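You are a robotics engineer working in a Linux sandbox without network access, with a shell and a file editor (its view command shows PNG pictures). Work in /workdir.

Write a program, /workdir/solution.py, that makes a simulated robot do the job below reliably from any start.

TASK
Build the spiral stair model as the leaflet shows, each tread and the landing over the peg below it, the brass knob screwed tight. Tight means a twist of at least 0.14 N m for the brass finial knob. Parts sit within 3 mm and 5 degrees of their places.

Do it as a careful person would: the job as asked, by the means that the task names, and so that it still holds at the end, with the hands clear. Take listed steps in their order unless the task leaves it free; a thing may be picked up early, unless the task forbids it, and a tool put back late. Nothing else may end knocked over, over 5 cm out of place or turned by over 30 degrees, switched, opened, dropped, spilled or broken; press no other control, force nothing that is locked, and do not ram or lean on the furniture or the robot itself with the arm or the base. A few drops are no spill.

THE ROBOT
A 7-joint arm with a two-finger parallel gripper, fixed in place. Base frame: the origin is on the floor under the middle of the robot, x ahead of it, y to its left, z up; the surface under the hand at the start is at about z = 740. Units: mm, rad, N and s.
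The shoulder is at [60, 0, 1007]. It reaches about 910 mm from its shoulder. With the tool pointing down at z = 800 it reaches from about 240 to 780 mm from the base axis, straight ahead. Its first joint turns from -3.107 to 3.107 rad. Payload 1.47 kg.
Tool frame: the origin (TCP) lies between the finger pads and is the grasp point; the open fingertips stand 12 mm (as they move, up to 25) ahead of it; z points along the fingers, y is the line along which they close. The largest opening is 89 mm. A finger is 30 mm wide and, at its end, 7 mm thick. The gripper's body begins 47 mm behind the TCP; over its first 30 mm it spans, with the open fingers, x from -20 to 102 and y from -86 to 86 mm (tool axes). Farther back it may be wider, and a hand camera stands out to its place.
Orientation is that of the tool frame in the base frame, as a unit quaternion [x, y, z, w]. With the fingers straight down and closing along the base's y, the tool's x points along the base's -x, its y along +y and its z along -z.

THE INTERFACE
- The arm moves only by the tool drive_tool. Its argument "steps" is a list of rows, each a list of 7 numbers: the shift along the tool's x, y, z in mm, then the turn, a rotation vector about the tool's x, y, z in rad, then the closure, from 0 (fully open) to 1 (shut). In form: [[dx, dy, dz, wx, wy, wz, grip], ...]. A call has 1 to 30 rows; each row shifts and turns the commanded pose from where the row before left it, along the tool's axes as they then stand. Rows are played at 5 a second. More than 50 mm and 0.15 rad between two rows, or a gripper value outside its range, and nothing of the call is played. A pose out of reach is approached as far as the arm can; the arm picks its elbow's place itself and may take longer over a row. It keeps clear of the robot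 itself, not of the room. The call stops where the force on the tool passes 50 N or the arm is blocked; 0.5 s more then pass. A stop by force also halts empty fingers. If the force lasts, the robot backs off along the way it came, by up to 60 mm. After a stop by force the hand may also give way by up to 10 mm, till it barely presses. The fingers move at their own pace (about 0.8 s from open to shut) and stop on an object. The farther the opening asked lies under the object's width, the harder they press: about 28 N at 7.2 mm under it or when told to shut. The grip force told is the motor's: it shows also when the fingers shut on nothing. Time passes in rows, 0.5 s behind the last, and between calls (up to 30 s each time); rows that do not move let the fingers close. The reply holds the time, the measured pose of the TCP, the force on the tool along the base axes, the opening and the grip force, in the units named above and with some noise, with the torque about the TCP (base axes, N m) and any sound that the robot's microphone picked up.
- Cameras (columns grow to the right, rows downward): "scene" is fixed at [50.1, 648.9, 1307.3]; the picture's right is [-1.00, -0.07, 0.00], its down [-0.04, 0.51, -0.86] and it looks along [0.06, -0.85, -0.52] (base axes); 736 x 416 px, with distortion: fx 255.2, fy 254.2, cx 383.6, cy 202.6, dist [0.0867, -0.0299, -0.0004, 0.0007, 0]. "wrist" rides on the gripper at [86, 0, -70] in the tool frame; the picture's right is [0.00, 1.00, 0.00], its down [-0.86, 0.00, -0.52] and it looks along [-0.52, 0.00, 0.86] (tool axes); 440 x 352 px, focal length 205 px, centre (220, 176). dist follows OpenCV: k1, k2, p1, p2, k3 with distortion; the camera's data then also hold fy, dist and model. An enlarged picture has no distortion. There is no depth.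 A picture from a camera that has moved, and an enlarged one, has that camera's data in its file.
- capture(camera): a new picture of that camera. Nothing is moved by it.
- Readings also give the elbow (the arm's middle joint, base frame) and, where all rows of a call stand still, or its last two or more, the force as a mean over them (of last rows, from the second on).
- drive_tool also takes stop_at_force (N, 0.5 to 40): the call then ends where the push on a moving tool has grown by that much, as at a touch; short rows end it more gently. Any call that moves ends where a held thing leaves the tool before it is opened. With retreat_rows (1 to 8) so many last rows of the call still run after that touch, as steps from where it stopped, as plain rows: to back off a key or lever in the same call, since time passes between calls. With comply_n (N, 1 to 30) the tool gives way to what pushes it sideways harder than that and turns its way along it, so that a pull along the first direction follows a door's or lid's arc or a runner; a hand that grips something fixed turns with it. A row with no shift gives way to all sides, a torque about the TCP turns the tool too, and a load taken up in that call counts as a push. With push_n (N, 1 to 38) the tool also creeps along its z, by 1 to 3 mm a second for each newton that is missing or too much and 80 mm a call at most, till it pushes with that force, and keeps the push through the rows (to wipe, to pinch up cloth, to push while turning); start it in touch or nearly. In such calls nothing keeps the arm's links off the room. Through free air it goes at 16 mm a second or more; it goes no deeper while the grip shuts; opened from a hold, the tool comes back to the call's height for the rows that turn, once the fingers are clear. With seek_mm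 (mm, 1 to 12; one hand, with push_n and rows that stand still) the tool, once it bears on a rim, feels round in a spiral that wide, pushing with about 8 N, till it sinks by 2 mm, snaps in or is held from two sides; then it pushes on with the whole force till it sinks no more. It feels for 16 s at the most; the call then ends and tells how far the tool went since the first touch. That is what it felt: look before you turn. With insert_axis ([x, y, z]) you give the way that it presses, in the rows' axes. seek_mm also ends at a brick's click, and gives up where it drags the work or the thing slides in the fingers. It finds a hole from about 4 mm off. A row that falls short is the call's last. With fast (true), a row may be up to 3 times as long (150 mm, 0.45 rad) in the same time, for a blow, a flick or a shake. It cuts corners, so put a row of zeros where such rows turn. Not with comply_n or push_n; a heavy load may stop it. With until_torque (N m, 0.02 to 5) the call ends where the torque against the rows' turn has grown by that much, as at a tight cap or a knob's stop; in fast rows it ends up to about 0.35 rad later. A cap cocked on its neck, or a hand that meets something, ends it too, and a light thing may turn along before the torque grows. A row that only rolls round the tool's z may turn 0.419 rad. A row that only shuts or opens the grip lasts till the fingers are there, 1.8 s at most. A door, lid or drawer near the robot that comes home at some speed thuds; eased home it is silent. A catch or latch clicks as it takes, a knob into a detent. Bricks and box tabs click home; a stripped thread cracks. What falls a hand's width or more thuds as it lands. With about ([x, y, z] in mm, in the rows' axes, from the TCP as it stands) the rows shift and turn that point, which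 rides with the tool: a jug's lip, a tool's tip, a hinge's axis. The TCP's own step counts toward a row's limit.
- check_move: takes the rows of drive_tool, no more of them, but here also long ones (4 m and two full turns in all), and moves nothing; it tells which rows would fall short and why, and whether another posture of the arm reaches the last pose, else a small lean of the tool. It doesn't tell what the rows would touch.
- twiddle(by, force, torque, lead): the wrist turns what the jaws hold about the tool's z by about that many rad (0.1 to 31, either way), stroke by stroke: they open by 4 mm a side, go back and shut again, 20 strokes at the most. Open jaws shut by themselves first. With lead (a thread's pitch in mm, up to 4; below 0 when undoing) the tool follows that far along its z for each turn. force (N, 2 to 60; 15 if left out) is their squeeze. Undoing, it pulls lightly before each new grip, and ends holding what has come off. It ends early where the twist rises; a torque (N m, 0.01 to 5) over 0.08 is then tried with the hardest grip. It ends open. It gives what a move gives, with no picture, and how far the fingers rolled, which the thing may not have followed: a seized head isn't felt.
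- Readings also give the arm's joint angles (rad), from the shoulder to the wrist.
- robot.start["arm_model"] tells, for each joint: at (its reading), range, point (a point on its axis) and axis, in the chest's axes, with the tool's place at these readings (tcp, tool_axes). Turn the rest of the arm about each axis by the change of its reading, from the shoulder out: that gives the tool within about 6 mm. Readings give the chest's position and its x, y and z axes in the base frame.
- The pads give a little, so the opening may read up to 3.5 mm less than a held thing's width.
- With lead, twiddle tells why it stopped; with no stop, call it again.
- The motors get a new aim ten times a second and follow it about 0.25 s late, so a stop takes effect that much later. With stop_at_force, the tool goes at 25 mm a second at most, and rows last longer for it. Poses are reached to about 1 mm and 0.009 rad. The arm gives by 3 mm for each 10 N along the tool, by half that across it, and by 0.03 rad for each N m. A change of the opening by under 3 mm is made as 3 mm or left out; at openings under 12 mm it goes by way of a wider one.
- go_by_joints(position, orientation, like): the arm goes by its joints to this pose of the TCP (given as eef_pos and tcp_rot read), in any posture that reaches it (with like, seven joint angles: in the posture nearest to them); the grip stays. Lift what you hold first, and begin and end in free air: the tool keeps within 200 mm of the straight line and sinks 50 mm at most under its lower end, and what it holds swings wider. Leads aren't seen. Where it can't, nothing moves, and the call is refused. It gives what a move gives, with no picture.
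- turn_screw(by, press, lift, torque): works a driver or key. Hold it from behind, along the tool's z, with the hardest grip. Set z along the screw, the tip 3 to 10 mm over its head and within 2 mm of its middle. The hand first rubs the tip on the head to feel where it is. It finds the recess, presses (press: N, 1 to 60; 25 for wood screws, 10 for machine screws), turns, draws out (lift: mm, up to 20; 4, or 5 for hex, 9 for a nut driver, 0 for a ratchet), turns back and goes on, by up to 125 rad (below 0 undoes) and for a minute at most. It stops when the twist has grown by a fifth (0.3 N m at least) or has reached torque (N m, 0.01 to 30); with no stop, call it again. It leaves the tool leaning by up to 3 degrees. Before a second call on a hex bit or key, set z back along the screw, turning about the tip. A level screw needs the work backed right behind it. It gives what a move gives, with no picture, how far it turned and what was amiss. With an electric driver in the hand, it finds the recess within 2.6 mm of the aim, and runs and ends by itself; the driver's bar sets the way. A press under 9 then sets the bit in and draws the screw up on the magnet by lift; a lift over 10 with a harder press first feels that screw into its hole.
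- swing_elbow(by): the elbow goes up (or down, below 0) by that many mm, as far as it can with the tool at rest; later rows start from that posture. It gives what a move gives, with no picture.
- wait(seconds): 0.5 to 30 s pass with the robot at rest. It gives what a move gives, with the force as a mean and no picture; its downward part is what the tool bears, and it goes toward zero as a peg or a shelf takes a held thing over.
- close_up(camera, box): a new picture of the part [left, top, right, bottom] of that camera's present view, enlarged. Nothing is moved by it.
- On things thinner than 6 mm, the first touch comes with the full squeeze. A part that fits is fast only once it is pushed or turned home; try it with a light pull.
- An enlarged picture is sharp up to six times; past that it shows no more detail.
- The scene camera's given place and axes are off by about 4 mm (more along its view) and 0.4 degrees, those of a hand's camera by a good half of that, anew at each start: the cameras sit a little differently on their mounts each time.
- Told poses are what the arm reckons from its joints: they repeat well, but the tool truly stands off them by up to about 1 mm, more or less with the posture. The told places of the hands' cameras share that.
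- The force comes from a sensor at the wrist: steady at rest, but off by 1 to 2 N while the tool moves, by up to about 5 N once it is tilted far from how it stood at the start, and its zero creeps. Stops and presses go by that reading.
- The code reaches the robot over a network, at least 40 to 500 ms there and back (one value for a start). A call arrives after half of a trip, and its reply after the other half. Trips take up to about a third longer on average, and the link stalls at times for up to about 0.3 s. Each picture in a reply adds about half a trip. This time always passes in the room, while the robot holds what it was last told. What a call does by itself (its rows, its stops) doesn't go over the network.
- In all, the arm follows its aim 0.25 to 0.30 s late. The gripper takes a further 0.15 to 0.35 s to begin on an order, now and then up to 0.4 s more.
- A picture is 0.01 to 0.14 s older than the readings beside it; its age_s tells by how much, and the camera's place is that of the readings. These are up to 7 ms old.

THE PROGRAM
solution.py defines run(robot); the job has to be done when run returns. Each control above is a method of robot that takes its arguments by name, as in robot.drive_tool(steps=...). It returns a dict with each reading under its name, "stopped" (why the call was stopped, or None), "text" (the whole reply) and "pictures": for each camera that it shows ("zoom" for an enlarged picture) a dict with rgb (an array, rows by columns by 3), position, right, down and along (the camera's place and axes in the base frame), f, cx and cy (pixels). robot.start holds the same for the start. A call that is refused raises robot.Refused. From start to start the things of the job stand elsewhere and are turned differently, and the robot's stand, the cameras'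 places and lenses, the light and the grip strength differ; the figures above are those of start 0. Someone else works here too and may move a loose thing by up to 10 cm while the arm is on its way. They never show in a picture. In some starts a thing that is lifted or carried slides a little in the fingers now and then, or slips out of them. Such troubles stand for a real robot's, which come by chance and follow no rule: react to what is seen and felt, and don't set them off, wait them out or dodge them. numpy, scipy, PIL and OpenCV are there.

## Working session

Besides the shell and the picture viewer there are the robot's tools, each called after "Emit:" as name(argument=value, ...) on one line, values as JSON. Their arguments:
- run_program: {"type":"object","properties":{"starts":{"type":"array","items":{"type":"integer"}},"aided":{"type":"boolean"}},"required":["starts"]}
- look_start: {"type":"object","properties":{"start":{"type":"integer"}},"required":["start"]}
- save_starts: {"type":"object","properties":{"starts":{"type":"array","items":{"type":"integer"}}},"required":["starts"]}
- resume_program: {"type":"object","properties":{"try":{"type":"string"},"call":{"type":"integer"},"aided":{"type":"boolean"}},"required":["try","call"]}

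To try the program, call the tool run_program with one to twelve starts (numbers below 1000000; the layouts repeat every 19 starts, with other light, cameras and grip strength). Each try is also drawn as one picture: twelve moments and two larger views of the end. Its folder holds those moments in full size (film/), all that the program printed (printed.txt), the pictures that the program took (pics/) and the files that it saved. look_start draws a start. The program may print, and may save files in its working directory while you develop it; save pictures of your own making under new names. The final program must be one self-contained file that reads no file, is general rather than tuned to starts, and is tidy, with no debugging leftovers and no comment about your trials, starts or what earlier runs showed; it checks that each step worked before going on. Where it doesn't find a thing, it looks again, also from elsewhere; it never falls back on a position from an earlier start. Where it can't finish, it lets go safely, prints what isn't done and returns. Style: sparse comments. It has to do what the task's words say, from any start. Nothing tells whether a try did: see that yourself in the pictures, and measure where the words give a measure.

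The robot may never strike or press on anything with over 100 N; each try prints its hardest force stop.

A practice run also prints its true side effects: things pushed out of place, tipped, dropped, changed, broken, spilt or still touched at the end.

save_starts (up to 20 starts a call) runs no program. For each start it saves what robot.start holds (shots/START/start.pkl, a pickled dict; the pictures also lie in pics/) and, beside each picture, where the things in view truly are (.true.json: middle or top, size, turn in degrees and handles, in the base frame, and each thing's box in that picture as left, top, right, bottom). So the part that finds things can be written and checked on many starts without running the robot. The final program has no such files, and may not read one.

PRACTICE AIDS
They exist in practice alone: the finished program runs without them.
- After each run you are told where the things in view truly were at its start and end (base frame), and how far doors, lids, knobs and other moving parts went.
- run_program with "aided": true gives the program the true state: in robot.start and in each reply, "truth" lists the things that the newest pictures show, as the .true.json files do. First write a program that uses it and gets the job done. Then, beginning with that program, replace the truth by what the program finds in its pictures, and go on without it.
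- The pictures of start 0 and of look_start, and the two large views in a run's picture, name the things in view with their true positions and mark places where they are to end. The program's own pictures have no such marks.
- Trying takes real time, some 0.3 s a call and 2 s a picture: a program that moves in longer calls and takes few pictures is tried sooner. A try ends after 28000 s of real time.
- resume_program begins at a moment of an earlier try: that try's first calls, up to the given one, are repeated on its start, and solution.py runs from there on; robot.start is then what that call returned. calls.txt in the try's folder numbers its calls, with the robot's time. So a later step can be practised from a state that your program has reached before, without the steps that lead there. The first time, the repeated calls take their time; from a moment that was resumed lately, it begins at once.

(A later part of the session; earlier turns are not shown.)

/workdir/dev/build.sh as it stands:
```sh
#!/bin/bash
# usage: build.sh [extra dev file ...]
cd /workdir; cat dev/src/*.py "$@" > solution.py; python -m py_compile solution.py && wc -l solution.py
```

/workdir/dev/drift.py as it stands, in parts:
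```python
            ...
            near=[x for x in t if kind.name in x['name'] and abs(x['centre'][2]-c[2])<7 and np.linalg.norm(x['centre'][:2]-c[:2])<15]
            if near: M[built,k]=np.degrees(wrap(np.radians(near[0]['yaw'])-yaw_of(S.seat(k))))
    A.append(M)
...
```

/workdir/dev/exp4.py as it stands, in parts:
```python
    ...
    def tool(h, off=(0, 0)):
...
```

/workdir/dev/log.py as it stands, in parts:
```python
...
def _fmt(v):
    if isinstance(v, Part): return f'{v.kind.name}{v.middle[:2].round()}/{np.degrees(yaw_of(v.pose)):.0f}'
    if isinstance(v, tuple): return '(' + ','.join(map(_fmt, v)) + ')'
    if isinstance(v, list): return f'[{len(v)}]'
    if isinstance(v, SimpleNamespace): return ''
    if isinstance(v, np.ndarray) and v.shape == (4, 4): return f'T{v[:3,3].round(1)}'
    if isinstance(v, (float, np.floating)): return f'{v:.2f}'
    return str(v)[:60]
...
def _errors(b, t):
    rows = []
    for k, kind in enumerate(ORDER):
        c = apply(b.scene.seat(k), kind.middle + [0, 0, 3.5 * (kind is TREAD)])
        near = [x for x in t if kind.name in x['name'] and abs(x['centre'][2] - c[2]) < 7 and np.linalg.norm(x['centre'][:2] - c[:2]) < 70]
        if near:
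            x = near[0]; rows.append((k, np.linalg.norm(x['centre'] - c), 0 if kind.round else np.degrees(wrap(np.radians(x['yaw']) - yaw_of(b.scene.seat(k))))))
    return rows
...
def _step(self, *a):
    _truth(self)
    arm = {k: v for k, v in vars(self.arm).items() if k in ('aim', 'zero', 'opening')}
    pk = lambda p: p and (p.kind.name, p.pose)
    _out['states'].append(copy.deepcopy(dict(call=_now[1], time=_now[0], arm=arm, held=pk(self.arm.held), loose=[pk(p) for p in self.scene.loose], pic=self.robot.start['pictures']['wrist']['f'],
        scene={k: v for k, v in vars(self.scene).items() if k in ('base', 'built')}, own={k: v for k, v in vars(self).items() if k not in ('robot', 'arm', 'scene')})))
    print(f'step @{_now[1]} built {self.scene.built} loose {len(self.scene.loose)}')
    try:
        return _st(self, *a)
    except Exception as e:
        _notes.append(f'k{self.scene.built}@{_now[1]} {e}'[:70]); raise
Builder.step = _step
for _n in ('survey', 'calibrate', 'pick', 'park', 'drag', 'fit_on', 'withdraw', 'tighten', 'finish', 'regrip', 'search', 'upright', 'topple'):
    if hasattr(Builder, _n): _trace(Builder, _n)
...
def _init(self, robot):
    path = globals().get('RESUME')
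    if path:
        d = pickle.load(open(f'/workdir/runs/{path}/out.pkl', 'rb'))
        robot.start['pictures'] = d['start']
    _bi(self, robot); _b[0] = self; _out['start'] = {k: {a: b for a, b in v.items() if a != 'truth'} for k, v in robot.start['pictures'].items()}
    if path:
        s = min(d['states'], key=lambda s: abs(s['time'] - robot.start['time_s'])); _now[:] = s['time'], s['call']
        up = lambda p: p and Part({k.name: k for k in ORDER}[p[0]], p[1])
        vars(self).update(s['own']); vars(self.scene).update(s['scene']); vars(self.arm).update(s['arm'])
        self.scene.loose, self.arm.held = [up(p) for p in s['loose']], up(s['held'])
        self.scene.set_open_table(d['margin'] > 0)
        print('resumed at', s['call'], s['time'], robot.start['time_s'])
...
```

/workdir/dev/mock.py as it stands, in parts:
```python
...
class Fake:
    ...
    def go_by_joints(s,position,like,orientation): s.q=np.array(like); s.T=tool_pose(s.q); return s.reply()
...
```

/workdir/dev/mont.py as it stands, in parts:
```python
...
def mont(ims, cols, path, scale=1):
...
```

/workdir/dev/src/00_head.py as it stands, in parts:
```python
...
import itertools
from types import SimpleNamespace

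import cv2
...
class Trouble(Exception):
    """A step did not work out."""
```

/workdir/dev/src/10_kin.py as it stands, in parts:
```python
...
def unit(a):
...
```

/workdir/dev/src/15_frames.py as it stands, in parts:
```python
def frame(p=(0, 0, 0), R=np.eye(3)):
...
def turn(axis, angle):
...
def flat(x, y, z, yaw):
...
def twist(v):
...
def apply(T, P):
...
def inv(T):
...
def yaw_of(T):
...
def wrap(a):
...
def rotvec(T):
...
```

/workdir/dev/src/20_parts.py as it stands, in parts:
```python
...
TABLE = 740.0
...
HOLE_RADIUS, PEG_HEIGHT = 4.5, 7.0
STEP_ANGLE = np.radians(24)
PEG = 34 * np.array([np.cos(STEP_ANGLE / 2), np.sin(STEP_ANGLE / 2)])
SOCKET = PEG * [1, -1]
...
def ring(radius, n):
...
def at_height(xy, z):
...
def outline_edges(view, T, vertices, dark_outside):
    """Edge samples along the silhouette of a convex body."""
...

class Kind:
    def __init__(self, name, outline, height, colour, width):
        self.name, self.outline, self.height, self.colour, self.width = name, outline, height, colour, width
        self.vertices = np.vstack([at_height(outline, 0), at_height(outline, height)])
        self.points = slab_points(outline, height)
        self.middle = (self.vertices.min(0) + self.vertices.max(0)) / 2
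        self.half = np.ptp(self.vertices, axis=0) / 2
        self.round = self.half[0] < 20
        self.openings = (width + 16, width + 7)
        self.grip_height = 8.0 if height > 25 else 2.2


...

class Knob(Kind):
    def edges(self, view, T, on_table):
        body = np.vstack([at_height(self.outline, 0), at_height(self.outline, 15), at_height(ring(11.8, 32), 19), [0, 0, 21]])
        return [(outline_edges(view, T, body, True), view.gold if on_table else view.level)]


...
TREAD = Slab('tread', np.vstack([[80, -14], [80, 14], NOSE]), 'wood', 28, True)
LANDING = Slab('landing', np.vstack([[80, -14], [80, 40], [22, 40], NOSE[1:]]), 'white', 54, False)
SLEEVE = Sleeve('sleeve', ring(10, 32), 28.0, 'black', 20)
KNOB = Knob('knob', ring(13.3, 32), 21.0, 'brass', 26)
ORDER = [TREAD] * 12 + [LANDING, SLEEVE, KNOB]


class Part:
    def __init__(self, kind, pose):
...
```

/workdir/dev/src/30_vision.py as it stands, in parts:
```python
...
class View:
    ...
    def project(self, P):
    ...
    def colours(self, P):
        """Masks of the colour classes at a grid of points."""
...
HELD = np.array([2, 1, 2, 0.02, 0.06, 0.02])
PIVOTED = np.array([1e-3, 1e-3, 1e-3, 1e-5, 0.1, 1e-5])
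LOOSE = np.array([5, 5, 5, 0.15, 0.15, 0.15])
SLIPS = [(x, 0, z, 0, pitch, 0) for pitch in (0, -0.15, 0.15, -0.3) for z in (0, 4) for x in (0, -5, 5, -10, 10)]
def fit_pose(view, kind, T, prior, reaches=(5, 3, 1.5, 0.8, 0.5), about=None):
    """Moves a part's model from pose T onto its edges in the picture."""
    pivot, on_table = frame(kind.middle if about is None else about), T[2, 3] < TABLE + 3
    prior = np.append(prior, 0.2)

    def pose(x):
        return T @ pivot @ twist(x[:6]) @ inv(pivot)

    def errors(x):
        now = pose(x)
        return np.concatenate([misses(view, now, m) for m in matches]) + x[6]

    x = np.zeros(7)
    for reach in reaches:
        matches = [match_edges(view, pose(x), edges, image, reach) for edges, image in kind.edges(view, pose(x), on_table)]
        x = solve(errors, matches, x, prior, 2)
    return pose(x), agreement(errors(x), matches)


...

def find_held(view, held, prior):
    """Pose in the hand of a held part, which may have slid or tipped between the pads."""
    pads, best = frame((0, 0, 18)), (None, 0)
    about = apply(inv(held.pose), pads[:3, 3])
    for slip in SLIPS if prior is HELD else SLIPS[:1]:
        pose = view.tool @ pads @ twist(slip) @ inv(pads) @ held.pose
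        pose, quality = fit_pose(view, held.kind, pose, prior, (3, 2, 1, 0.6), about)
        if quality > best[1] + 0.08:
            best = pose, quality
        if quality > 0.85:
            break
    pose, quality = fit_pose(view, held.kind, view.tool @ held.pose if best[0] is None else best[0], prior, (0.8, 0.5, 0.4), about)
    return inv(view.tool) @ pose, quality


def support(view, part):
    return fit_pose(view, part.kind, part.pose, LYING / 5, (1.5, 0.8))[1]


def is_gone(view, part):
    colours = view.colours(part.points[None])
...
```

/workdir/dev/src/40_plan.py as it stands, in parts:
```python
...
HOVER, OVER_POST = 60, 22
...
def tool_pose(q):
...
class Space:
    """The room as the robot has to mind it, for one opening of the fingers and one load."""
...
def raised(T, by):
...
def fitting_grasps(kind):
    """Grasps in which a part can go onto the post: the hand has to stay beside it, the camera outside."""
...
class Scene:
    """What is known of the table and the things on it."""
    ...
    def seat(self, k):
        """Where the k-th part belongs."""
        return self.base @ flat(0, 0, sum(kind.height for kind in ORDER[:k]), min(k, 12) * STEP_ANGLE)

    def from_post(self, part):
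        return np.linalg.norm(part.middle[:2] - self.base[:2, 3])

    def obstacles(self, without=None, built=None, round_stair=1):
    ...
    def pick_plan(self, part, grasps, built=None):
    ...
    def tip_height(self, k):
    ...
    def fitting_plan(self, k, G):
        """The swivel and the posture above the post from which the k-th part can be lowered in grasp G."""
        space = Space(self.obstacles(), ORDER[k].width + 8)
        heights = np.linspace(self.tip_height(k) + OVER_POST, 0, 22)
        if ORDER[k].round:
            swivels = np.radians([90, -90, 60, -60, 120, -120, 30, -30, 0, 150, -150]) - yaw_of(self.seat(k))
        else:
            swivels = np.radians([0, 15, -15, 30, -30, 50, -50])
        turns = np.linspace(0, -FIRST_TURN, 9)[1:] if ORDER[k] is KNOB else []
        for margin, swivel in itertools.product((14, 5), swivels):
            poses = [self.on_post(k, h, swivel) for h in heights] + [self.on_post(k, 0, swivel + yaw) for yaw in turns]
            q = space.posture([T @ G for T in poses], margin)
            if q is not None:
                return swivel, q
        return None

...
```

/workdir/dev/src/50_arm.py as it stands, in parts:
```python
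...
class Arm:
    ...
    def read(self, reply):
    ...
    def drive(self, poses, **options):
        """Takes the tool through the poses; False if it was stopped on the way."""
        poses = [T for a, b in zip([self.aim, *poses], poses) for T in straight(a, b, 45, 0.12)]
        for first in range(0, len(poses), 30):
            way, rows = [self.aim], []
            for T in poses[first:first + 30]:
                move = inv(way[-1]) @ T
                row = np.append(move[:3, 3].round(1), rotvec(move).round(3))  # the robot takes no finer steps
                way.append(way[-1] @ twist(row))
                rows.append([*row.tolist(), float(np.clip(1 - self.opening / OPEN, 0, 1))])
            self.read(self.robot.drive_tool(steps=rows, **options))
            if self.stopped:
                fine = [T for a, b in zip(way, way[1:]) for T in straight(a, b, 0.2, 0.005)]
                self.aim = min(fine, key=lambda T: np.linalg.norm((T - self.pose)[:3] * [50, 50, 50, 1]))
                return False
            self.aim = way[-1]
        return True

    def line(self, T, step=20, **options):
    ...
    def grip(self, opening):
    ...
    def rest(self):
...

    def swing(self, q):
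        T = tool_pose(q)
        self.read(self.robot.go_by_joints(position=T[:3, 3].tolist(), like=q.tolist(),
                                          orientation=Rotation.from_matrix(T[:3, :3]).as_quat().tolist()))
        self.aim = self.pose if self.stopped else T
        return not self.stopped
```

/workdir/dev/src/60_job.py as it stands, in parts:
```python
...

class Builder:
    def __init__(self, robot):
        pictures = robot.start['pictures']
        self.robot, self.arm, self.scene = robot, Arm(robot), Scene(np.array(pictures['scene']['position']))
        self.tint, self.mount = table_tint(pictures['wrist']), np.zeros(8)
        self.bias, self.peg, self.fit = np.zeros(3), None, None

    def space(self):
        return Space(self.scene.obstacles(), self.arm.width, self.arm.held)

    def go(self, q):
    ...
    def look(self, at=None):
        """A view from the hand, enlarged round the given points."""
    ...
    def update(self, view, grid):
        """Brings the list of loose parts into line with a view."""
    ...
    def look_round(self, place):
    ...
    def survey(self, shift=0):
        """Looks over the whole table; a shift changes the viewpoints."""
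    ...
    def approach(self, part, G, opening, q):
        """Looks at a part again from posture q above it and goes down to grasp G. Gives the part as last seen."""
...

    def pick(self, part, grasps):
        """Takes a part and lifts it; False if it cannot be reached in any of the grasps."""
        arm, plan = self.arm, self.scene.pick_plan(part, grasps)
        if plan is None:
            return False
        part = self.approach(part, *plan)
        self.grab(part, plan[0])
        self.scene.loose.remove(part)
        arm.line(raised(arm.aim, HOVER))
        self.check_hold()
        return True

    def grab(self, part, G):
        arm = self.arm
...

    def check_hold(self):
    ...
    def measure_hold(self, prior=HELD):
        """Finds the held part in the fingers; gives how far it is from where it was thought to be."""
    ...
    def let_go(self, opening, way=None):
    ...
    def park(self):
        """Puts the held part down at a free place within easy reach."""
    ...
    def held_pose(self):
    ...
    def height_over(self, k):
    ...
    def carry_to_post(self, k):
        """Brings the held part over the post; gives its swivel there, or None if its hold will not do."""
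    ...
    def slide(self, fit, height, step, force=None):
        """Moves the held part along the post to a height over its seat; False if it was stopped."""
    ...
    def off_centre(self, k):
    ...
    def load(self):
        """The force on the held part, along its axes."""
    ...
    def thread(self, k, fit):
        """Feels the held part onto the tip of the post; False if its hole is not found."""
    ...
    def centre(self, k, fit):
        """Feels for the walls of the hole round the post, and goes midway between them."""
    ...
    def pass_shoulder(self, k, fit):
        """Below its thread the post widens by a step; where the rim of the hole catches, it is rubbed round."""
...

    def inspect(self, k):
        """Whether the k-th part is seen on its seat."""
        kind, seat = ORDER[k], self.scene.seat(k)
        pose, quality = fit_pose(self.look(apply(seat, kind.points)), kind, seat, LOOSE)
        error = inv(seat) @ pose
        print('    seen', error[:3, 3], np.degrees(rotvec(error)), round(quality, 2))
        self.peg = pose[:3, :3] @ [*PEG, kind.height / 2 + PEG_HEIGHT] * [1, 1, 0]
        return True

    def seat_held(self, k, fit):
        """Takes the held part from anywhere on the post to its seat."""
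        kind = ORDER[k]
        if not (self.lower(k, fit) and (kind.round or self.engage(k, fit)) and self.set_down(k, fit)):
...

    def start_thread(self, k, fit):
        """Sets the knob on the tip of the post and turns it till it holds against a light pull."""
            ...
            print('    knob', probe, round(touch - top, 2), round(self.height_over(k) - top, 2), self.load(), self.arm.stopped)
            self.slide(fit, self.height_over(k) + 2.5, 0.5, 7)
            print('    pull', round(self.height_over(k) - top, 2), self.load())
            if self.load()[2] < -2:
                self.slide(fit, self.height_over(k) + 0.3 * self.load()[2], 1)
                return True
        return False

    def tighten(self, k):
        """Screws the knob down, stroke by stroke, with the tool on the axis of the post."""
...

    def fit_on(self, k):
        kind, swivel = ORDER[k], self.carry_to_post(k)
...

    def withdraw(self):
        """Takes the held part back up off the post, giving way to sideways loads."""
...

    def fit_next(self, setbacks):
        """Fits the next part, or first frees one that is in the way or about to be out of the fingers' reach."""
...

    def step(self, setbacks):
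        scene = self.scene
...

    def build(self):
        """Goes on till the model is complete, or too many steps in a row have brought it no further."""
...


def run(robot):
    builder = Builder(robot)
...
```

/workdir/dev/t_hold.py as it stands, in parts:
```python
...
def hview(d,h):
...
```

```bash
cd /workdir; python - <<'EOF'
p='dev/src/50_arm.py'
s=open(p).read()
a=s.index("    def swing")
s=s[:a]+'''    def swing(self, q, splits=3):
        """Goes to a posture by the joints, in halves if the whole move is refused; False if it was stopped."""
        T = tool_pose(q)
        try:
            self.read(self.robot.go_by_joints(position=T[:3, 3].tolist(), like=q.tolist(),
                                              orientation=Rotation.from_matrix(T[:3, :3]).as_quat().tolist()))
        except self.robot.Refused:
            if not splits:
                raise
            return self.swing((self.q + q) / 2, splits - 1) and self.swing(q, splits - 1)
        self.aim = self.pose if self.stopped else T
        return not self.stopped
'''
s=s.replace("""                self.aim = min(fine, key=lambda T: np.linalg.norm((T - self.pose)[:3] * [50, 50, 50, 1]))
""","""                on_way = min(fine, key=lambda T: np.linalg.norm((T - self.pose)[:3] * [50, 50, 50, 1]))
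                self.aim = self.pose if 'measured' in self.stopped else on_way
""")
open(p,'w').write(s)

p='dev/src/20_parts.py'
s=open(p).read()
s=s.replace("""class Kind:
    def __init__""","""class Kind:
    edge_spread = 0.2

    def __init__""")
s=s.replace("""class Knob(Kind):
""","""class Knob(Kind):
    edge_spread = 8.0  # its facets make it look wider or narrower

""")
s=s.replace("ORDER = [TREAD] * 12 + [LANDING, SLEEVE, KNOB]\n","""ORDER = [TREAD] * 12 + [LANDING, SLEEVE, KNOB]
# The overhanging stack rolls forward round the post as it grows and is clamped, so each part is set back by that much.
SET_BACK = np.radians(np.interp(range(len(ORDER)), (1, 4, 7.5, 12), (0, 1.9, 3.4, 1.4)))
""")
open(p,'w').write(s)

p='dev/src/30_vision.py'
s=open(p).read()
s=s.replace("prior = np.append(prior, 0.2)","prior = np.append(prior, kind.edge_spread)")
s=s.replace("LOOSE = np.array([5, 5, 5, 0.15, 0.15, 0.15])","ON_POST = np.array([1, 1, 5, 0.1, 0.1, 0.15])")
s=s.replace('''def support(view, part):''','''def fit_on_post(view, kind, T):
    return fit_pose(view, kind, T, ON_POST, about=(0, 0, kind.height / 2))


def find_on_post(view, kind, seat, top):
    """Pose of a part that hangs anywhere on the post above its seat, or None."""
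    for height in np.arange(0, top, 7):
        guesses = [seat @ flat(0, 0, height, yaw) for yaw in ([0] if kind.round else np.radians(np.arange(0, 360, 8)))]
        guesses = [T for T in guesses if view.colours(apply(T, kind.points)[None])['table'].mean() < 0.25]
        for pose, quality in sorted((fit_on_post(view, kind, T) for T in guesses), key=lambda fit: -fit[1]):
            if quality > kind.clear_fit and pose[2, 3] > seat[2, 3] - 6:
                return pose
    return None


def is_seated(kind, pose, seat):
    error = inv(seat) @ pose
    height = error[2, 3] - 1 if kind.round else apply(error, (*SOCKET, 0))[2]
    return np.hypot(*error[:2, 3]) < 3.5 and abs(height) < 3.5 and (kind.round or abs(yaw_of(error)) < np.radians(3))


def support(view, part):''')
s=s.replace("kind.clear_fit","(0.6 if kind.round else 0.72)")
open(p,'w').write(s)

p='dev/src/40_plan.py'
s=open(p).read()
s=s.replace("min(k, 12) * STEP_ANGLE)","min(k, 12) * STEP_ANGLE - SET_BACK[k])")
s=s.replace("space = Space(self.obstacles(), ORDER[k].width + 8)","space = Space(self.obstacles(round_stair=0.2), ORDER[k].width + 8)")
s=s.replace('''    def from_post(self, part):''','''    def lacking(self):
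        """The kinds of which fewer parts have been seen than are still needed."""
        return {kind for kind in ORDER if sum(part.kind is kind for part in self.loose) < ORDER[self.built:].count(kind)}

    def from_post(self, part):''')
open(p,'w').write(s)

p='dev/src/60_job.py'
s=open(p).read()
a=s.index("    def inspect"); b=s.index("    def seat_held")
s=s[:a]+'''    def inspect(self, k):
        """Whether the k-th part is seen on its seat. Notes where its peg points."""
        kind, seat = ORDER[k], self.scene.seat(k)
        pose, quality = fit_on_post(self.look(apply(seat, kind.points)), kind, seat)
        error = inv(seat) @ pose
        print('    seen', error[:3, 3], np.degrees(rotvec(error)), round(quality, 2))
        if quality < 0.55 or not is_seated(kind, pose, seat):
            return False
        self.peg = pose[:3, :3] @ [*PEG, kind.height / 2 + PEG_HEIGHT] * [1, 1, 0]
        return True

'''+s[b:]
s=s.replace("""            self.slide(fit, self.height_over(k) + 2.5, 0.5, 7)
            print('    pull', round(self.height_over(k) - top, 2), self.load())
            if self.load()[2] < -2:
                self.slide(fit, self.height_over(k) + 0.3 * self.load()[2], 1)
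                return True
""","""            self.slide(fit, self.height_over(k) + 2.5, 1)
            self.arm.rest()
            print('    pull', round(self.height_over(k) - top, 2), self.load())
            if self.load()[2] < -2:
                self.slide(fit, self.height_over(k), 1)
                return True
""")
a=s.index("    def pick(self"); b=s.index("    def grab(")
s=s[:a]+'''    def take(self, part, grasps):
        """Grips a part; False if it cannot be reached in any of the grasps."""
        plan = self.scene.pick_plan(part, grasps)
        if plan is None:
            return False
        part = self.approach(part, *plan)
        self.grab(part, plan[0])
        self.scene.loose.remove(part)
        return True

    def pick(self, part, grasps):
        if not self.take(part, grasps):
            return False
        self.arm.line(raised(self.arm.aim, HOVER))
        self.check_hold()
        return True

'''+s[b:]
a=s.index("    def fit_on(self"); b=s.index("    def withdraw")
s=s[:a]+'''    def confirm(self, k):
        if not self.inspect(k):
            raise Trouble(f'the {ORDER[k].name} is not seen on its seat')
        self.scene.built, self.fit = k + 1, None

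    def fit_on(self, k):
        kind, swivel = ORDER[k], self.carry_to_post(k)
        if swivel is None:
            raise Trouble(f'the {kind.name} cannot go onto the post as it is held')
        fit = self.fit = Fit(swivel)
        if not (self.start_thread(k, fit) if kind is KNOB else self.thread(k, fit) and self.centre(k, fit) and self.pass_shoulder(k, fit)):
            raise Trouble(f'the {kind.name} did not go onto the post')
        if kind is KNOB:
            self.tighten(k)
        else:
            self.seat_held(k, fit)
        self.confirm(k)

'''+s[b:]
a=s.index("    def withdraw"); b=s.index("    def fit_next")
s=s[:a]+'''    def withdraw(self, k, fit):
        """Takes the held part back up off the post, giving way to sideways loads."""
        for _ in range(12):
            if self.slide(fit, self.scene.tip_height(k) + OVER_POST, 4, 6):
                return
            self.arm.rest()
            fit.offset = fit.offset + 0.5 * unit(self.load() * [1, 1, 0])
            if not ORDER[k].round:
                self.measure_hold(PIVOTED)
        raise Trouble(f'the {ORDER[k].name} is stuck on the post')

    def review(self, k):
        """Looks at the stack after trouble there. A part left on the post is finished or taken off again."""
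        arm, scene, kind = self.arm, self.scene, ORDER[k]
        seat, top = scene.seat(k), scene.tip_height(k)
        arm.grip(kind.width + 12)
        if np.linalg.norm((arm.pose - seat)[:2, 3]) < 85 and arm.pose[2, 3] < seat[2, 3] + top + 50:
            arm.line(raised(arm.aim, seat[2, 3] + top + 50 - arm.pose[2, 3]), stop_at_force=6)
        plan = next(filter(None, (scene.fitting_plan(k, G) for G in fitting_grasps(kind))), None)
        if plan is None:
            raise Trouble('the stack cannot be looked at')
        self.go(plan[1])
        around = np.vstack([at_height(ring(20 if kind.round else 85, 12), z) for z in (0, top)])
        pose = find_on_post(self.look(apply(seat, around)), kind, seat, top + 4)
        if pose is None:
            if k and ORDER[k - 1] is TREAD:
                self.inspect(k - 1)
            self.fit = None
        elif kind is not KNOB and is_seated(kind, pose, seat):
            self.confirm(k)
        else:
            self.regrip(k, Part(kind, pose))

    def regrip(self, k, part):
        seat = self.scene.seat(k)
        yaw = 0 if part.kind.round else yaw_of(inv(seat) @ part.pose)
        self.scene.loose.append(Part(part.kind, seat @ flat(0, 0, (part.pose - seat)[2, 3], yaw) if part.kind.round else part.pose))
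        try:
            taken = self.take(self.scene.loose[-1], fitting_grasps(part.kind))
        finally:
            self.scene.loose = [other for other in self.scene.loose if np.linalg.norm((other.pose - seat)[:2, 3]) > 10]
        if not taken:
            raise Trouble(f'the {part.kind.name} on the post cannot be reached')
        self.fit = Fit(0, yaw_of(inv(seat) @ self.held_pose()))
        if part.kind is KNOB:
            self.tighten(k)
            self.confirm(k)

'''+s[b:]
a=s.index("    def step(self"); b=s.index("    def build(self")
s=s[:a]+'''    def search(self, setbacks):
        """Looks for the parts that are lacking, first under the hand, then from more and more viewpoints."""
        scene = self.scene
        if scene.base is not None and scene.lacking():
            self.look_round(self.arm.pose[:3, 3])
        for shift in range(3):
            if scene.base is None or scene.lacking():
                self.survey(setbacks + shift)

    def step(self, setbacks):
        arm, scene = self.arm, self.scene
        k = scene.built
        if arm.held:
            if self.fit and self.height_over(k) < scene.tip_height(k) + 10 and np.linalg.norm(self.off_centre(k)) < 20:
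                self.withdraw(k, self.fit)
            self.park()
        elif self.fit:
            self.review(k)
        else:
            if setbacks or not any(part.kind is ORDER[k] for part in scene.loose):
                self.search(setbacks)
            if not any(part.kind is ORDER[k] for part in scene.loose):
                raise Trouble(f'no {ORDER[k].name} is in sight')
            self.fit_next(setbacks)

'''+s[b:]
s=s.replace('''class Builder:
''','''class Fit:
    """How a part is led on the post: its swivel at the top, and its offset and yaw against its seat."""

    def __init__(self, swivel, yaw=0.0):
        self.swivel, self.offset, self.yaw = swivel, np.zeros(3), yaw


class Builder:
''')
a=s.index("def run(robot)")
s=s[:a].rstrip()+'''

    def give_up(self):
        """Leaves a held part on the post or on the table, and takes the hand clear."""
        arm = self.arm
        if arm.held:
            arm.line(raised(arm.aim, TABLE - apply(arm.pose, arm.held.points)[:, 2].min()), 4, stop_at_force=3)
            self.let_go(arm.width + 12)
        arm.line(raised(arm.aim, 40), stop_at_force=6)


def run(robot):
    builder = Builder(robot)
    builder.build()
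    missing = [kind.name for kind in ORDER[builder.scene.built:]]
    if missing:
        builder.give_up()
    print(f'Not done, still to be fitted: {", ".join(missing)}.' if missing else 'The stair is built and its knob is tight.')
'''
open(p,'w').write(s)
p='dev/src/00_head.py'
s=open(p).read()
s=s.replace("from types import SimpleNamespace\n","")
open(p,'w').write(s)
p='dev/log.py'
s=open(p).read()
s=s.replace("isinstance(v, SimpleNamespace)","isinstance(v, Fit)").replace("'regrip',","'regrip', 'review',")
s=s.replace("own={k: v for k, v in vars(self).items() if k not in ('robot', 'arm', 'scene')}","own={k: (v and vars(v)) if k == 'fit' else v for k, v in vars(self).items() if k not in ('robot', 'arm', 'scene')}")
s=s.replace("        self.scene.loose, self.arm.held =","        if self.fit: f = Fit(0); vars(f).update(self.fit); self.fit = f\n        self.scene.loose, self.arm.held =")
s=s.replace("np.degrees(wrap(np.radians(x['yaw']) - yaw_of(b.scene.seat(k))))","np.degrees(wrap(np.radians(x['yaw']) - yaw_of(b.scene.seat(k)) - SET_BACK[k]))")
s=s.replace("c = apply(b.scene.seat(k), kind.middle","c = apply(b.scene.seat(k) @ turn('z', SET_BACK[k]), kind.middle")
open(p,'w').write(s)
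p='dev/drift.py'
s=open(p).read()
s=s.replace("-yaw_of(S.seat(k))","-yaw_of(S.seat(k))-SET_BACK[k]")
open(p,'w').write(s)
EOF
cat > dev/t_seen.py <<'EOF'
exec(open('/workdir/dev/t_hold.py').read().split("if __name__")[0])
R={}
for r in sorted(glob.glob('/workdir/runs/027_*')):
    d=pickle.load(open(f'{r}/out.pkl','rb')); S=Scene(np.zeros(3)); S.base=d['base']
    for h in d['seen']:
        k=h['k']; v=hview(d,h); seat=S.seat(k)@turn('z',SET_BACK[k])
        pose,q=fit_on_post(v,ORDER[k],seat); E=inv(seat)@pose
        R.setdefault(max(k,11),[]).append([*E[:3,3],*np.degrees(rotvec(E)),q,apply(E,(*SOCKET,0))[2],is_seated(ORDER[k],pose,seat)])
    hs=[h for h in d['log'] if h['k']==14][:2]
    P=hs[0]['before']
    for h in hs:
        P2,q=find_held(hview(d,h),Part(KNOB,P),HELD); D=inv(P)@P2; print('knob',D[:3,3],np.degrees(rotvec(D)),round(q,2)); P=P2
for k,v in R.items():
    v=np.array(v); print(k,'mean',v.mean(0),'\n   min',v.min(0),'\n   max',v.max(0))
EOF
python dev/t_seen.py
```

```text
knob [ 0.49 -0.17 -1.23] [-0.09 -1.21  0.02] 0.93
knob [-0.3  -0.11 -0.28] [-0.34 -0.33  0.  ] 0.87
knob [ 0.25  0.07 -0.78] [ 0.44 -1.93  0.08] 0.85
knob [-0.16 -0.18 -0.4 ] [-0.11 -2.11 -0.03] 0.87
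knob [ 0.01 -0.09 -0.18] [ 0.04 -0.58  0.06] 0.89
knob [ 0.   -0.04 -0.04] [-0.29  0.28 -0.05] 0.86
knob [ 0.36  0.02 -0.73] [ 0.09 -2.02  0.01] 0.93
knob [-0.41  0.04 -0.29] [ 0.28 -0.07  0.04] 0.89
knob [ 1.01  0.26 -1.06] [ 0.03 -2.56  0.  ] 0.91
knob [-0.17 -0.01 -0.22] [-0.07 -0.9  -0.07] 0.88
knob [ 0.41  0.26 -0.71] [ 0.23 -1.68  0.  ] 0.94
knob [-2.39  0.08 -2.41] [ 0.32 -0.71 -0.05] 0.99
11 mean [-0.49  0.18  0.51  0.51  2.21 -0.05  0.94 -0.83  1.  ] 
   min [-1.47 -0.81 -0.99 -1.97 -0.06 -0.92  0.86 -1.91  1.  ] 
   max [0.54 1.29 1.81 2.04 3.29 0.91 0.95 0.91 1.  ]
12 mean [-0.72 -0.32  2.17 -3.17  3.87  0.12  0.95  0.32  1.  ] 
   min [-1.44 -0.49  1.6  -3.79  3.64 -0.27  0.94 -0.23  1.  ] 
   max [-0.05 -0.04  3.04 -1.87  3.96  0.71  0.95  1.22  1.  ]
13 mean [-0.62  0.01  1.28  0.06  2.68 -2.66  0.76 -0.27  1.  ] 
   min [-0.87 -0.18  0.95 -0.38  2.51 -3.32  0.74 -0.58  1.  ] 
   max [-0.48  0.37  1.62  0.56  2.77 -1.38  0.78  0.15  1.  ]
14 mean [-0.26  0.15 -0.32 -0.06  0.91 -0.28  0.94 -0.84  1.  ] 
   min [-0.52 -0.11 -0.61 -1.06 -0.36 -2.42  0.84 -1.76  1.  ] 
   max [-0.07  0.36  0.02  1.47  2.27  2.24  0.99  0.23  1.  ]
```

```bash
cd /workdir; cat > dev/t_knob.py <<'EOF'
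exec(open('/workdir/dev/t_hold.py').read().split("if __name__")[0])
ims=[]
for r in ('027_start19','027_start22','027_start28','027_start36'):
    d=pickle.load(open(f'/workdir/runs/{r}/out.pkl','rb'))
    h=[h for h in d['log'] if h['k']==14][0]; v=hview(d,h); T=v.tool@h['before']
    im=cv2.resize(h['pic']['rgb'],None,fx=1.5,fy=1.5,interpolation=cv2.INTER_CUBIC)
    im=(255*(im/255.)**0.7).astype(np.uint8)
    for rad,z,c in ((13.46,0,(0,255,0)),(13.46,15,(255,0,255)),(11.8,19,(0,255,255))):
        for uv in v.project(apply(T,at_height(ring(rad,36),z))): cv2.circle(im,tuple(((uv+.5)*1.5).astype(int)),1,c,-1)
    ims.append(im[:470,130:530]); print(h['width'])
mont(ims,4,'/workdir/pics/m.png')
EOF
python dev/t_knob.py
```

```text
26.9
26.4
26.4
27.0
```

View /workdir/pics/m.png

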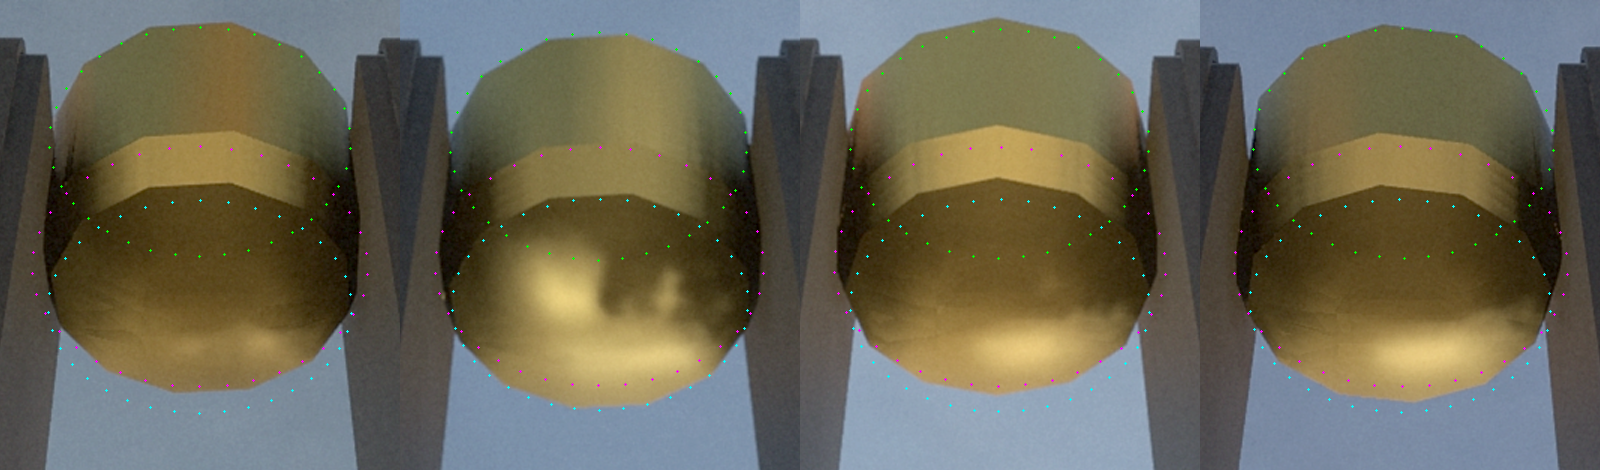

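```bash
cd /workdir; python - <<'EOF'
p='dev/src/20_parts.py'
s=open(p).read()
s=s.replace("""    edge_spread = 0.2

""","")
s=s.replace("""    edge_spread = 8.0  # its facets make it look wider or narrower

""","")
s=s.replace("ring(11.8, 32), 19)","ring(11.6, 32), 19)").replace("ring(13.3, 32)","ring(13.2, 32)")
open(p,'w').write(s)
p='dev/src/30_vision.py'
s=open(p).read()
s=s.replace("prior = np.append(prior, kind.edge_spread)","prior = np.append(prior, 0.2)")
s=s.replace("""    for slip in SLIPS if prior is HELD else SLIPS[:1]:
        pose = view.tool""","""    slips = SLIPS if prior is HELD else SLIPS[:1]
    if held.kind is KNOB:
        prior = prior * [1, 1, 0.03, 0.1, 0.03, 1]  # its outline tells little of its depth and tilt
    for slip in slips:
        pose = view.tool""")
s=s.replace("        if quality > 0.85:\n            break\n    pose, quality = fit_pose(view, held","        if quality > (0.7 if held.kind.round else 0.85):\n            break\n    pose, quality = fit_pose(view, held")
open(p,'w').write(s)
EOF
python dev/t_seen.py | grep -v -e '^1[123]' | sed -n '1,12p;19,30p'
```

```text
knob [-2.35 -0.1  -3.94] [ 0.   -0.    0.03] 0.85
knob [-0.07 -0.04  0.05] [0.   0.   0.04] 0.81
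knob [ 1.14  0.02 -0.75] [ 0.   -8.58 -0.02] 0.76
knob [-0.04 -0.18  0.02] [0.   0.03 0.03] 0.8
knob [ 0.06 -0.08  0.  ] [-0.   -0.    0.05] 0.91
knob [ 0.07 -0.    0.01] [-0.01 -0.   -0.06] 0.86
knob [ 0.82  0.01 -0.06] [ 0.01 -0.01 -0.07] 0.69
knob [ 1.06 -0.16  0.17] [ 0.01 -8.58  0.02] 0.76
knob [ 1.64  0.27 -0.04] [ 0.   -0.01 -0.03] 0.81
knob [-0.04 -0.02 -0.03] [-0.   -0.   -0.03] 0.74
knob [ 0.81  0.23 -0.04] [ 0.01 -0.   -0.02] 0.91
knob [ 0.22 -0.17 -0.01] [-0.01 -0.    0.04] 0.72
14 mean [-0.2   0.17 -0.27 -0.17  0.38 -0.44  0.92 -0.47  1.  ] 
   min [-0.58 -0.03 -0.69 -0.89 -0.54 -1.25  0.83 -1.27  1.  ] 
   max [0.5  0.36 0.53 1.1  1.51 1.19 0.98 0.95 1.  ]
```

```bash
cd /workdir; python - <<'EOF'
p='dev/src/30_vision.py'
s=open(p).read()
a=s.index("def find_held"); b=s.index("def fit_on_post")
s=s[:a]+'''def find_held(view, held, prior):
    """Pose in the hand of a held part, which may have slid or tipped between the pads."""
    pads, kind = frame((0, 0, 18)), held.kind
    about = apply(inv(held.pose), pads[:3, 3])
    slips = SLIPS if prior is HELD else SLIPS[:1]
    good, better = (0.62, 0.2) if kind.round else (0.85, 0.08)
    if kind is KNOB:
        prior = prior * [1, 1, 0.03, 0.1, 0.03, 1]  # its outline tells little of its depth and tilt
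    best, best_quality = None, -1
    for slip in slips:
        pose, quality = fit_pose(view, kind, view.tool @ pads @ twist(slip) @ inv(pads) @ held.pose, prior, (3, 2, 1, 0.6), about)
        if quality > best_quality + better:
            best, best_quality = pose, quality
        if best_quality > good:
            break
    pose, quality = fit_pose(view, kind, best, prior, (0.8, 0.5, 0.4), about)
    return inv(view.tool) @ pose, quality


'''+s[b:]
open(p,'w').write(s)
EOF
python dev/t_seen.py | sed -n '1,12p'; bash dev/build.sh dev/log.py
```

```text
knob [-2.35 -0.1  -3.94] [ 0.   -0.    0.03] 0.85
knob [-0.07 -0.04  0.05] [0.   0.   0.04] 0.81
knob [ 1.14  0.02 -0.75] [ 0.   -8.58 -0.02] 0.76
knob [-0.04 -0.18  0.02] [0.   0.03 0.03] 0.8
knob [ 0.06 -0.08  0.  ] [-0.   -0.    0.05] 0.91
knob [ 0.07 -0.    0.01] [-0.01 -0.   -0.06] 0.86
knob [ 0.7   0.01 -0.05] [ 0.01 -0.01 -0.05] 0.69
knob [ 0.21 -0.13 -0.03] [-0.   -0.01  0.01] 0.63
knob [ 1.64  0.27 -0.04] [ 0.   -0.01 -0.03] 0.81
knob [-0.04 -0.02 -0.03] [-0.   -0.   -0.03] 0.74
knob [ 0.81  0.23 -0.04] [ 0.01 -0.   -0.02] 0.91
knob [ 0.22 -0.17 -0.01] [-0.01 -0.    0.04] 0.72
1748 solution.py
```

```bash
cd /workdir; cat > dev/t_knob2.py <<'EOF'
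exec(open('/workdir/dev/t_hold.py').read().split("if __name__")[0])
H=[]
for r in sorted(glob.glob('/workdir/runs/027_*'))+['/workdir/runs/022_start0']:
    d=pickle.load(open(f'{r}/out.pkl','rb')); hs=[h for h in d['log'] if h['k']==14][:2]
    H+=[(hview(d,h),hs[0]['before']) for h in hs]
def mk(r0,r1,z1):
    body=np.vstack([at_height(ring(r0,12),0),at_height(ring(r0,12),15),at_height(ring(r1,12),z1),[0,0,21]])
    Knob.edges=lambda s,view,T,t:[(outline_edges(view,T,body,True),view.level)]
for r0,r1,z1 in ((13.46,11.8,19),(13.46,11.4,19),(13.46,11.0,19),(13.2,11.4,19),(13.0,11.4,19)):
    mk(r0,r1,z1); out=[]
    for v,P in H:
        pose,q=max((fit_pose(v,KNOB,v.tool@P@turn('z',y),HELD*[1,1,1,.1,.03,15],(3,2,1,.6,.4),(0,0,8)) for y in (0,.17,.35)),key=lambda f:f[1])
        D=inv(v.tool@P)@pose; out.append([q,D[0,3],D[2,3],np.degrees(yaw_of(D))%30])
    print(r0,r1,z1); print(np.array(out).T.round(1))
EOF
python dev/t_knob2.py
```

```text
13.46 11.8 19
[[ 0.9  0.9  0.9  0.9  0.9  0.8  0.9  0.9  0.9  0.9  0.9  0.8  0.9  0.9]
 [-1.1 -1.2 -0.8 -0.8  0.2  0.5 -0.6 -0.7  0.6  0.5 -0.1  0.  -0.7 -0.7]
 [-2.7 -2.6 -1.5 -1.5  0.2  0.4 -1.4 -1.3 -1.1 -1.1 -0.9 -0.9 -1.1 -1. ]
 [20.  21.8  3.3  3.5 18.9 19.1  4.4  4.7  0.1  0.3  6.   5.8 20.6 20.7]]
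13.46 11.4 19
[[ 0.9  0.9  0.9  0.9  0.9  0.8  0.9  0.8  0.9  0.9  0.9  0.9  0.9  0.9]
 [-0.5 -0.6 -0.2 -0.2  0.8  1.  -0.  -0.1  1.2  1.2  0.5  0.6 -0.1 -0. ]
 [-1.8 -1.8 -0.6 -0.7  1.   1.1 -0.6 -0.5 -0.3 -0.2 -0.1 -0.  -0.2 -0.1]
 [20.1 21.9  3.   3.1 22.8 17.9  4.4  4.4  0.4  0.5  6.   5.8 20.2 21.3]]
13.46 11.0 19
[[ 0.9  0.9  0.9  0.9  0.8  0.8  0.9  0.9  0.9  0.9  0.9  0.9  0.9  0.9]
 [ 0.1 -0.1  0.4  0.4  1.3  1.5  0.6  0.6  1.7  1.8  1.1  1.1  0.4  0.5]
 [-1.  -1.   0.2  0.1  1.8  1.9  0.2  0.3  0.6  0.7  0.7  0.8  0.6  0.6]
 [21.  22.6  3.1  3.2 24.3 22.9  4.1  4.   0.4  0.2  5.7  5.6 20.9 21.3]]
13.2 11.4 19
[[ 0.9  0.9  0.9  0.9  0.9  0.8  1.   0.9  0.9  0.8  0.9  0.9  0.9  0.9]
 [ 0.2  0.1  0.5  0.4  1.5  1.7  0.7  0.6  1.8  1.9  1.2  1.2  0.6  0.7]
 [-1.2 -1.2 -0.1 -0.2  1.6  1.7 -0.1 -0.   0.3  0.4  0.5  0.5  0.4  0.5]
 [20.  22.2  3.2  3.5 23.4 20.8  4.4  4.8  0.5 29.3  6.2  5.9 20.6 21.5]]
13.0 11.4 19
[[ 0.9  0.9  0.9  0.9  0.9  0.8  0.9  0.9  0.9  0.8  0.9  0.9  0.9  0.9]
 [ 0.8  0.7  1.   0.9  2.   2.2  1.2  1.2  2.3  2.3  1.7  1.7  1.1  1.2]
 [-0.8 -0.8  0.2  0.2  2.   2.2  0.3  0.4  0.7  0.7  0.9  0.9  0.8  0.9]
 [20.  21.2  3.5  3.4 23.8 22.8  4.7  5.1  0.6  0.8  6.4  6.2 20.7 21.6]]
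```

```bash
cd /workdir; python - <<'EOF'
p='dev/src/20_parts.py'
s=open(p).read()
s=s.replace("ring(11.6, 32), 19)","ring(11.4, 12), 19)").replace("ring(13.2, 32)","ring(13.46, 12)")
open(p,'w').write(s)
p='dev/src/30_vision.py'
s=open(p).read()
s=s.replace("""    good, better = (0.62, 0.2) if kind.round else (0.85, 0.08)
    if kind is KNOB:
        prior = prior * [1, 1, 0.03, 0.1, 0.03, 1]  # its outline tells little of its depth and tilt
""","""    if kind is KNOB:  # its outline tells little of its tilt, and its facets may stand any way
        prior, slips = prior * [1, 1, 1, 0.1, 0.03, 15], [(*slip[:5], yaw) for slip in slips for yaw in (0, 0.26)]
""")
s=s.replace("best_quality + better:","best_quality + 0.08:").replace("if best_quality > good:","if best_quality > (0.72 if kind.round else 0.85):")
open(p,'w').write(s)
EOF
python dev/t_seen.py | sed -n '1,12p;22,30p'; bash dev/build.sh dev/log.py
```

```text
knob [-0.6  -0.14 -1.89] [  0.    -0.01 -10.28] 0.91
knob [-0.06 -0.09  0.01] [-0.   -0.01  2.42] 0.91
knob [-0.19  0.   -0.66] [ 0. -0.  3.] 0.88
knob [-0.09  0.02 -0.09] [-0.   -0.01  0.05] 0.88
knob [ 0.87 -0.07  1.11] [  0.    -0.01 -10.5 ] 0.84
knob [ 0.21 -0.    0.13] [ 0.   -0.01  0.83] 0.82
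knob [-0.06 -0.   -0.62] [-0.   -0.01  4.39] 0.88
knob [-0.02  0.02  0.07] [-0.01 -0.01  0.1 ] 0.84
knob [ 1.17  0.24 -0.25] [ 0.   -0.01  0.44] 0.85
knob [0.01 0.04 0.08] [-0.   -0.01  0.01] 0.87
knob [ 0.53  0.22 -0.08] [ 0.   -0.01  6.08] 0.91
knob [ 0.02 -0.03  0.04] [ 0.   -0.01 -0.16] 0.86
14 mean [ 0.18  0.14  0.29 -0.74 -1.3  -0.48  0.88  1.14  1.  ] 
   min [-0.18 -0.03 -0.18 -1.8  -3.12 -4.5   0.64 -0.18  1.  ] 
   max [0.97 0.28 1.18 0.04 0.45 5.75 0.99 2.76 1.  ]
1747 solution.py
```

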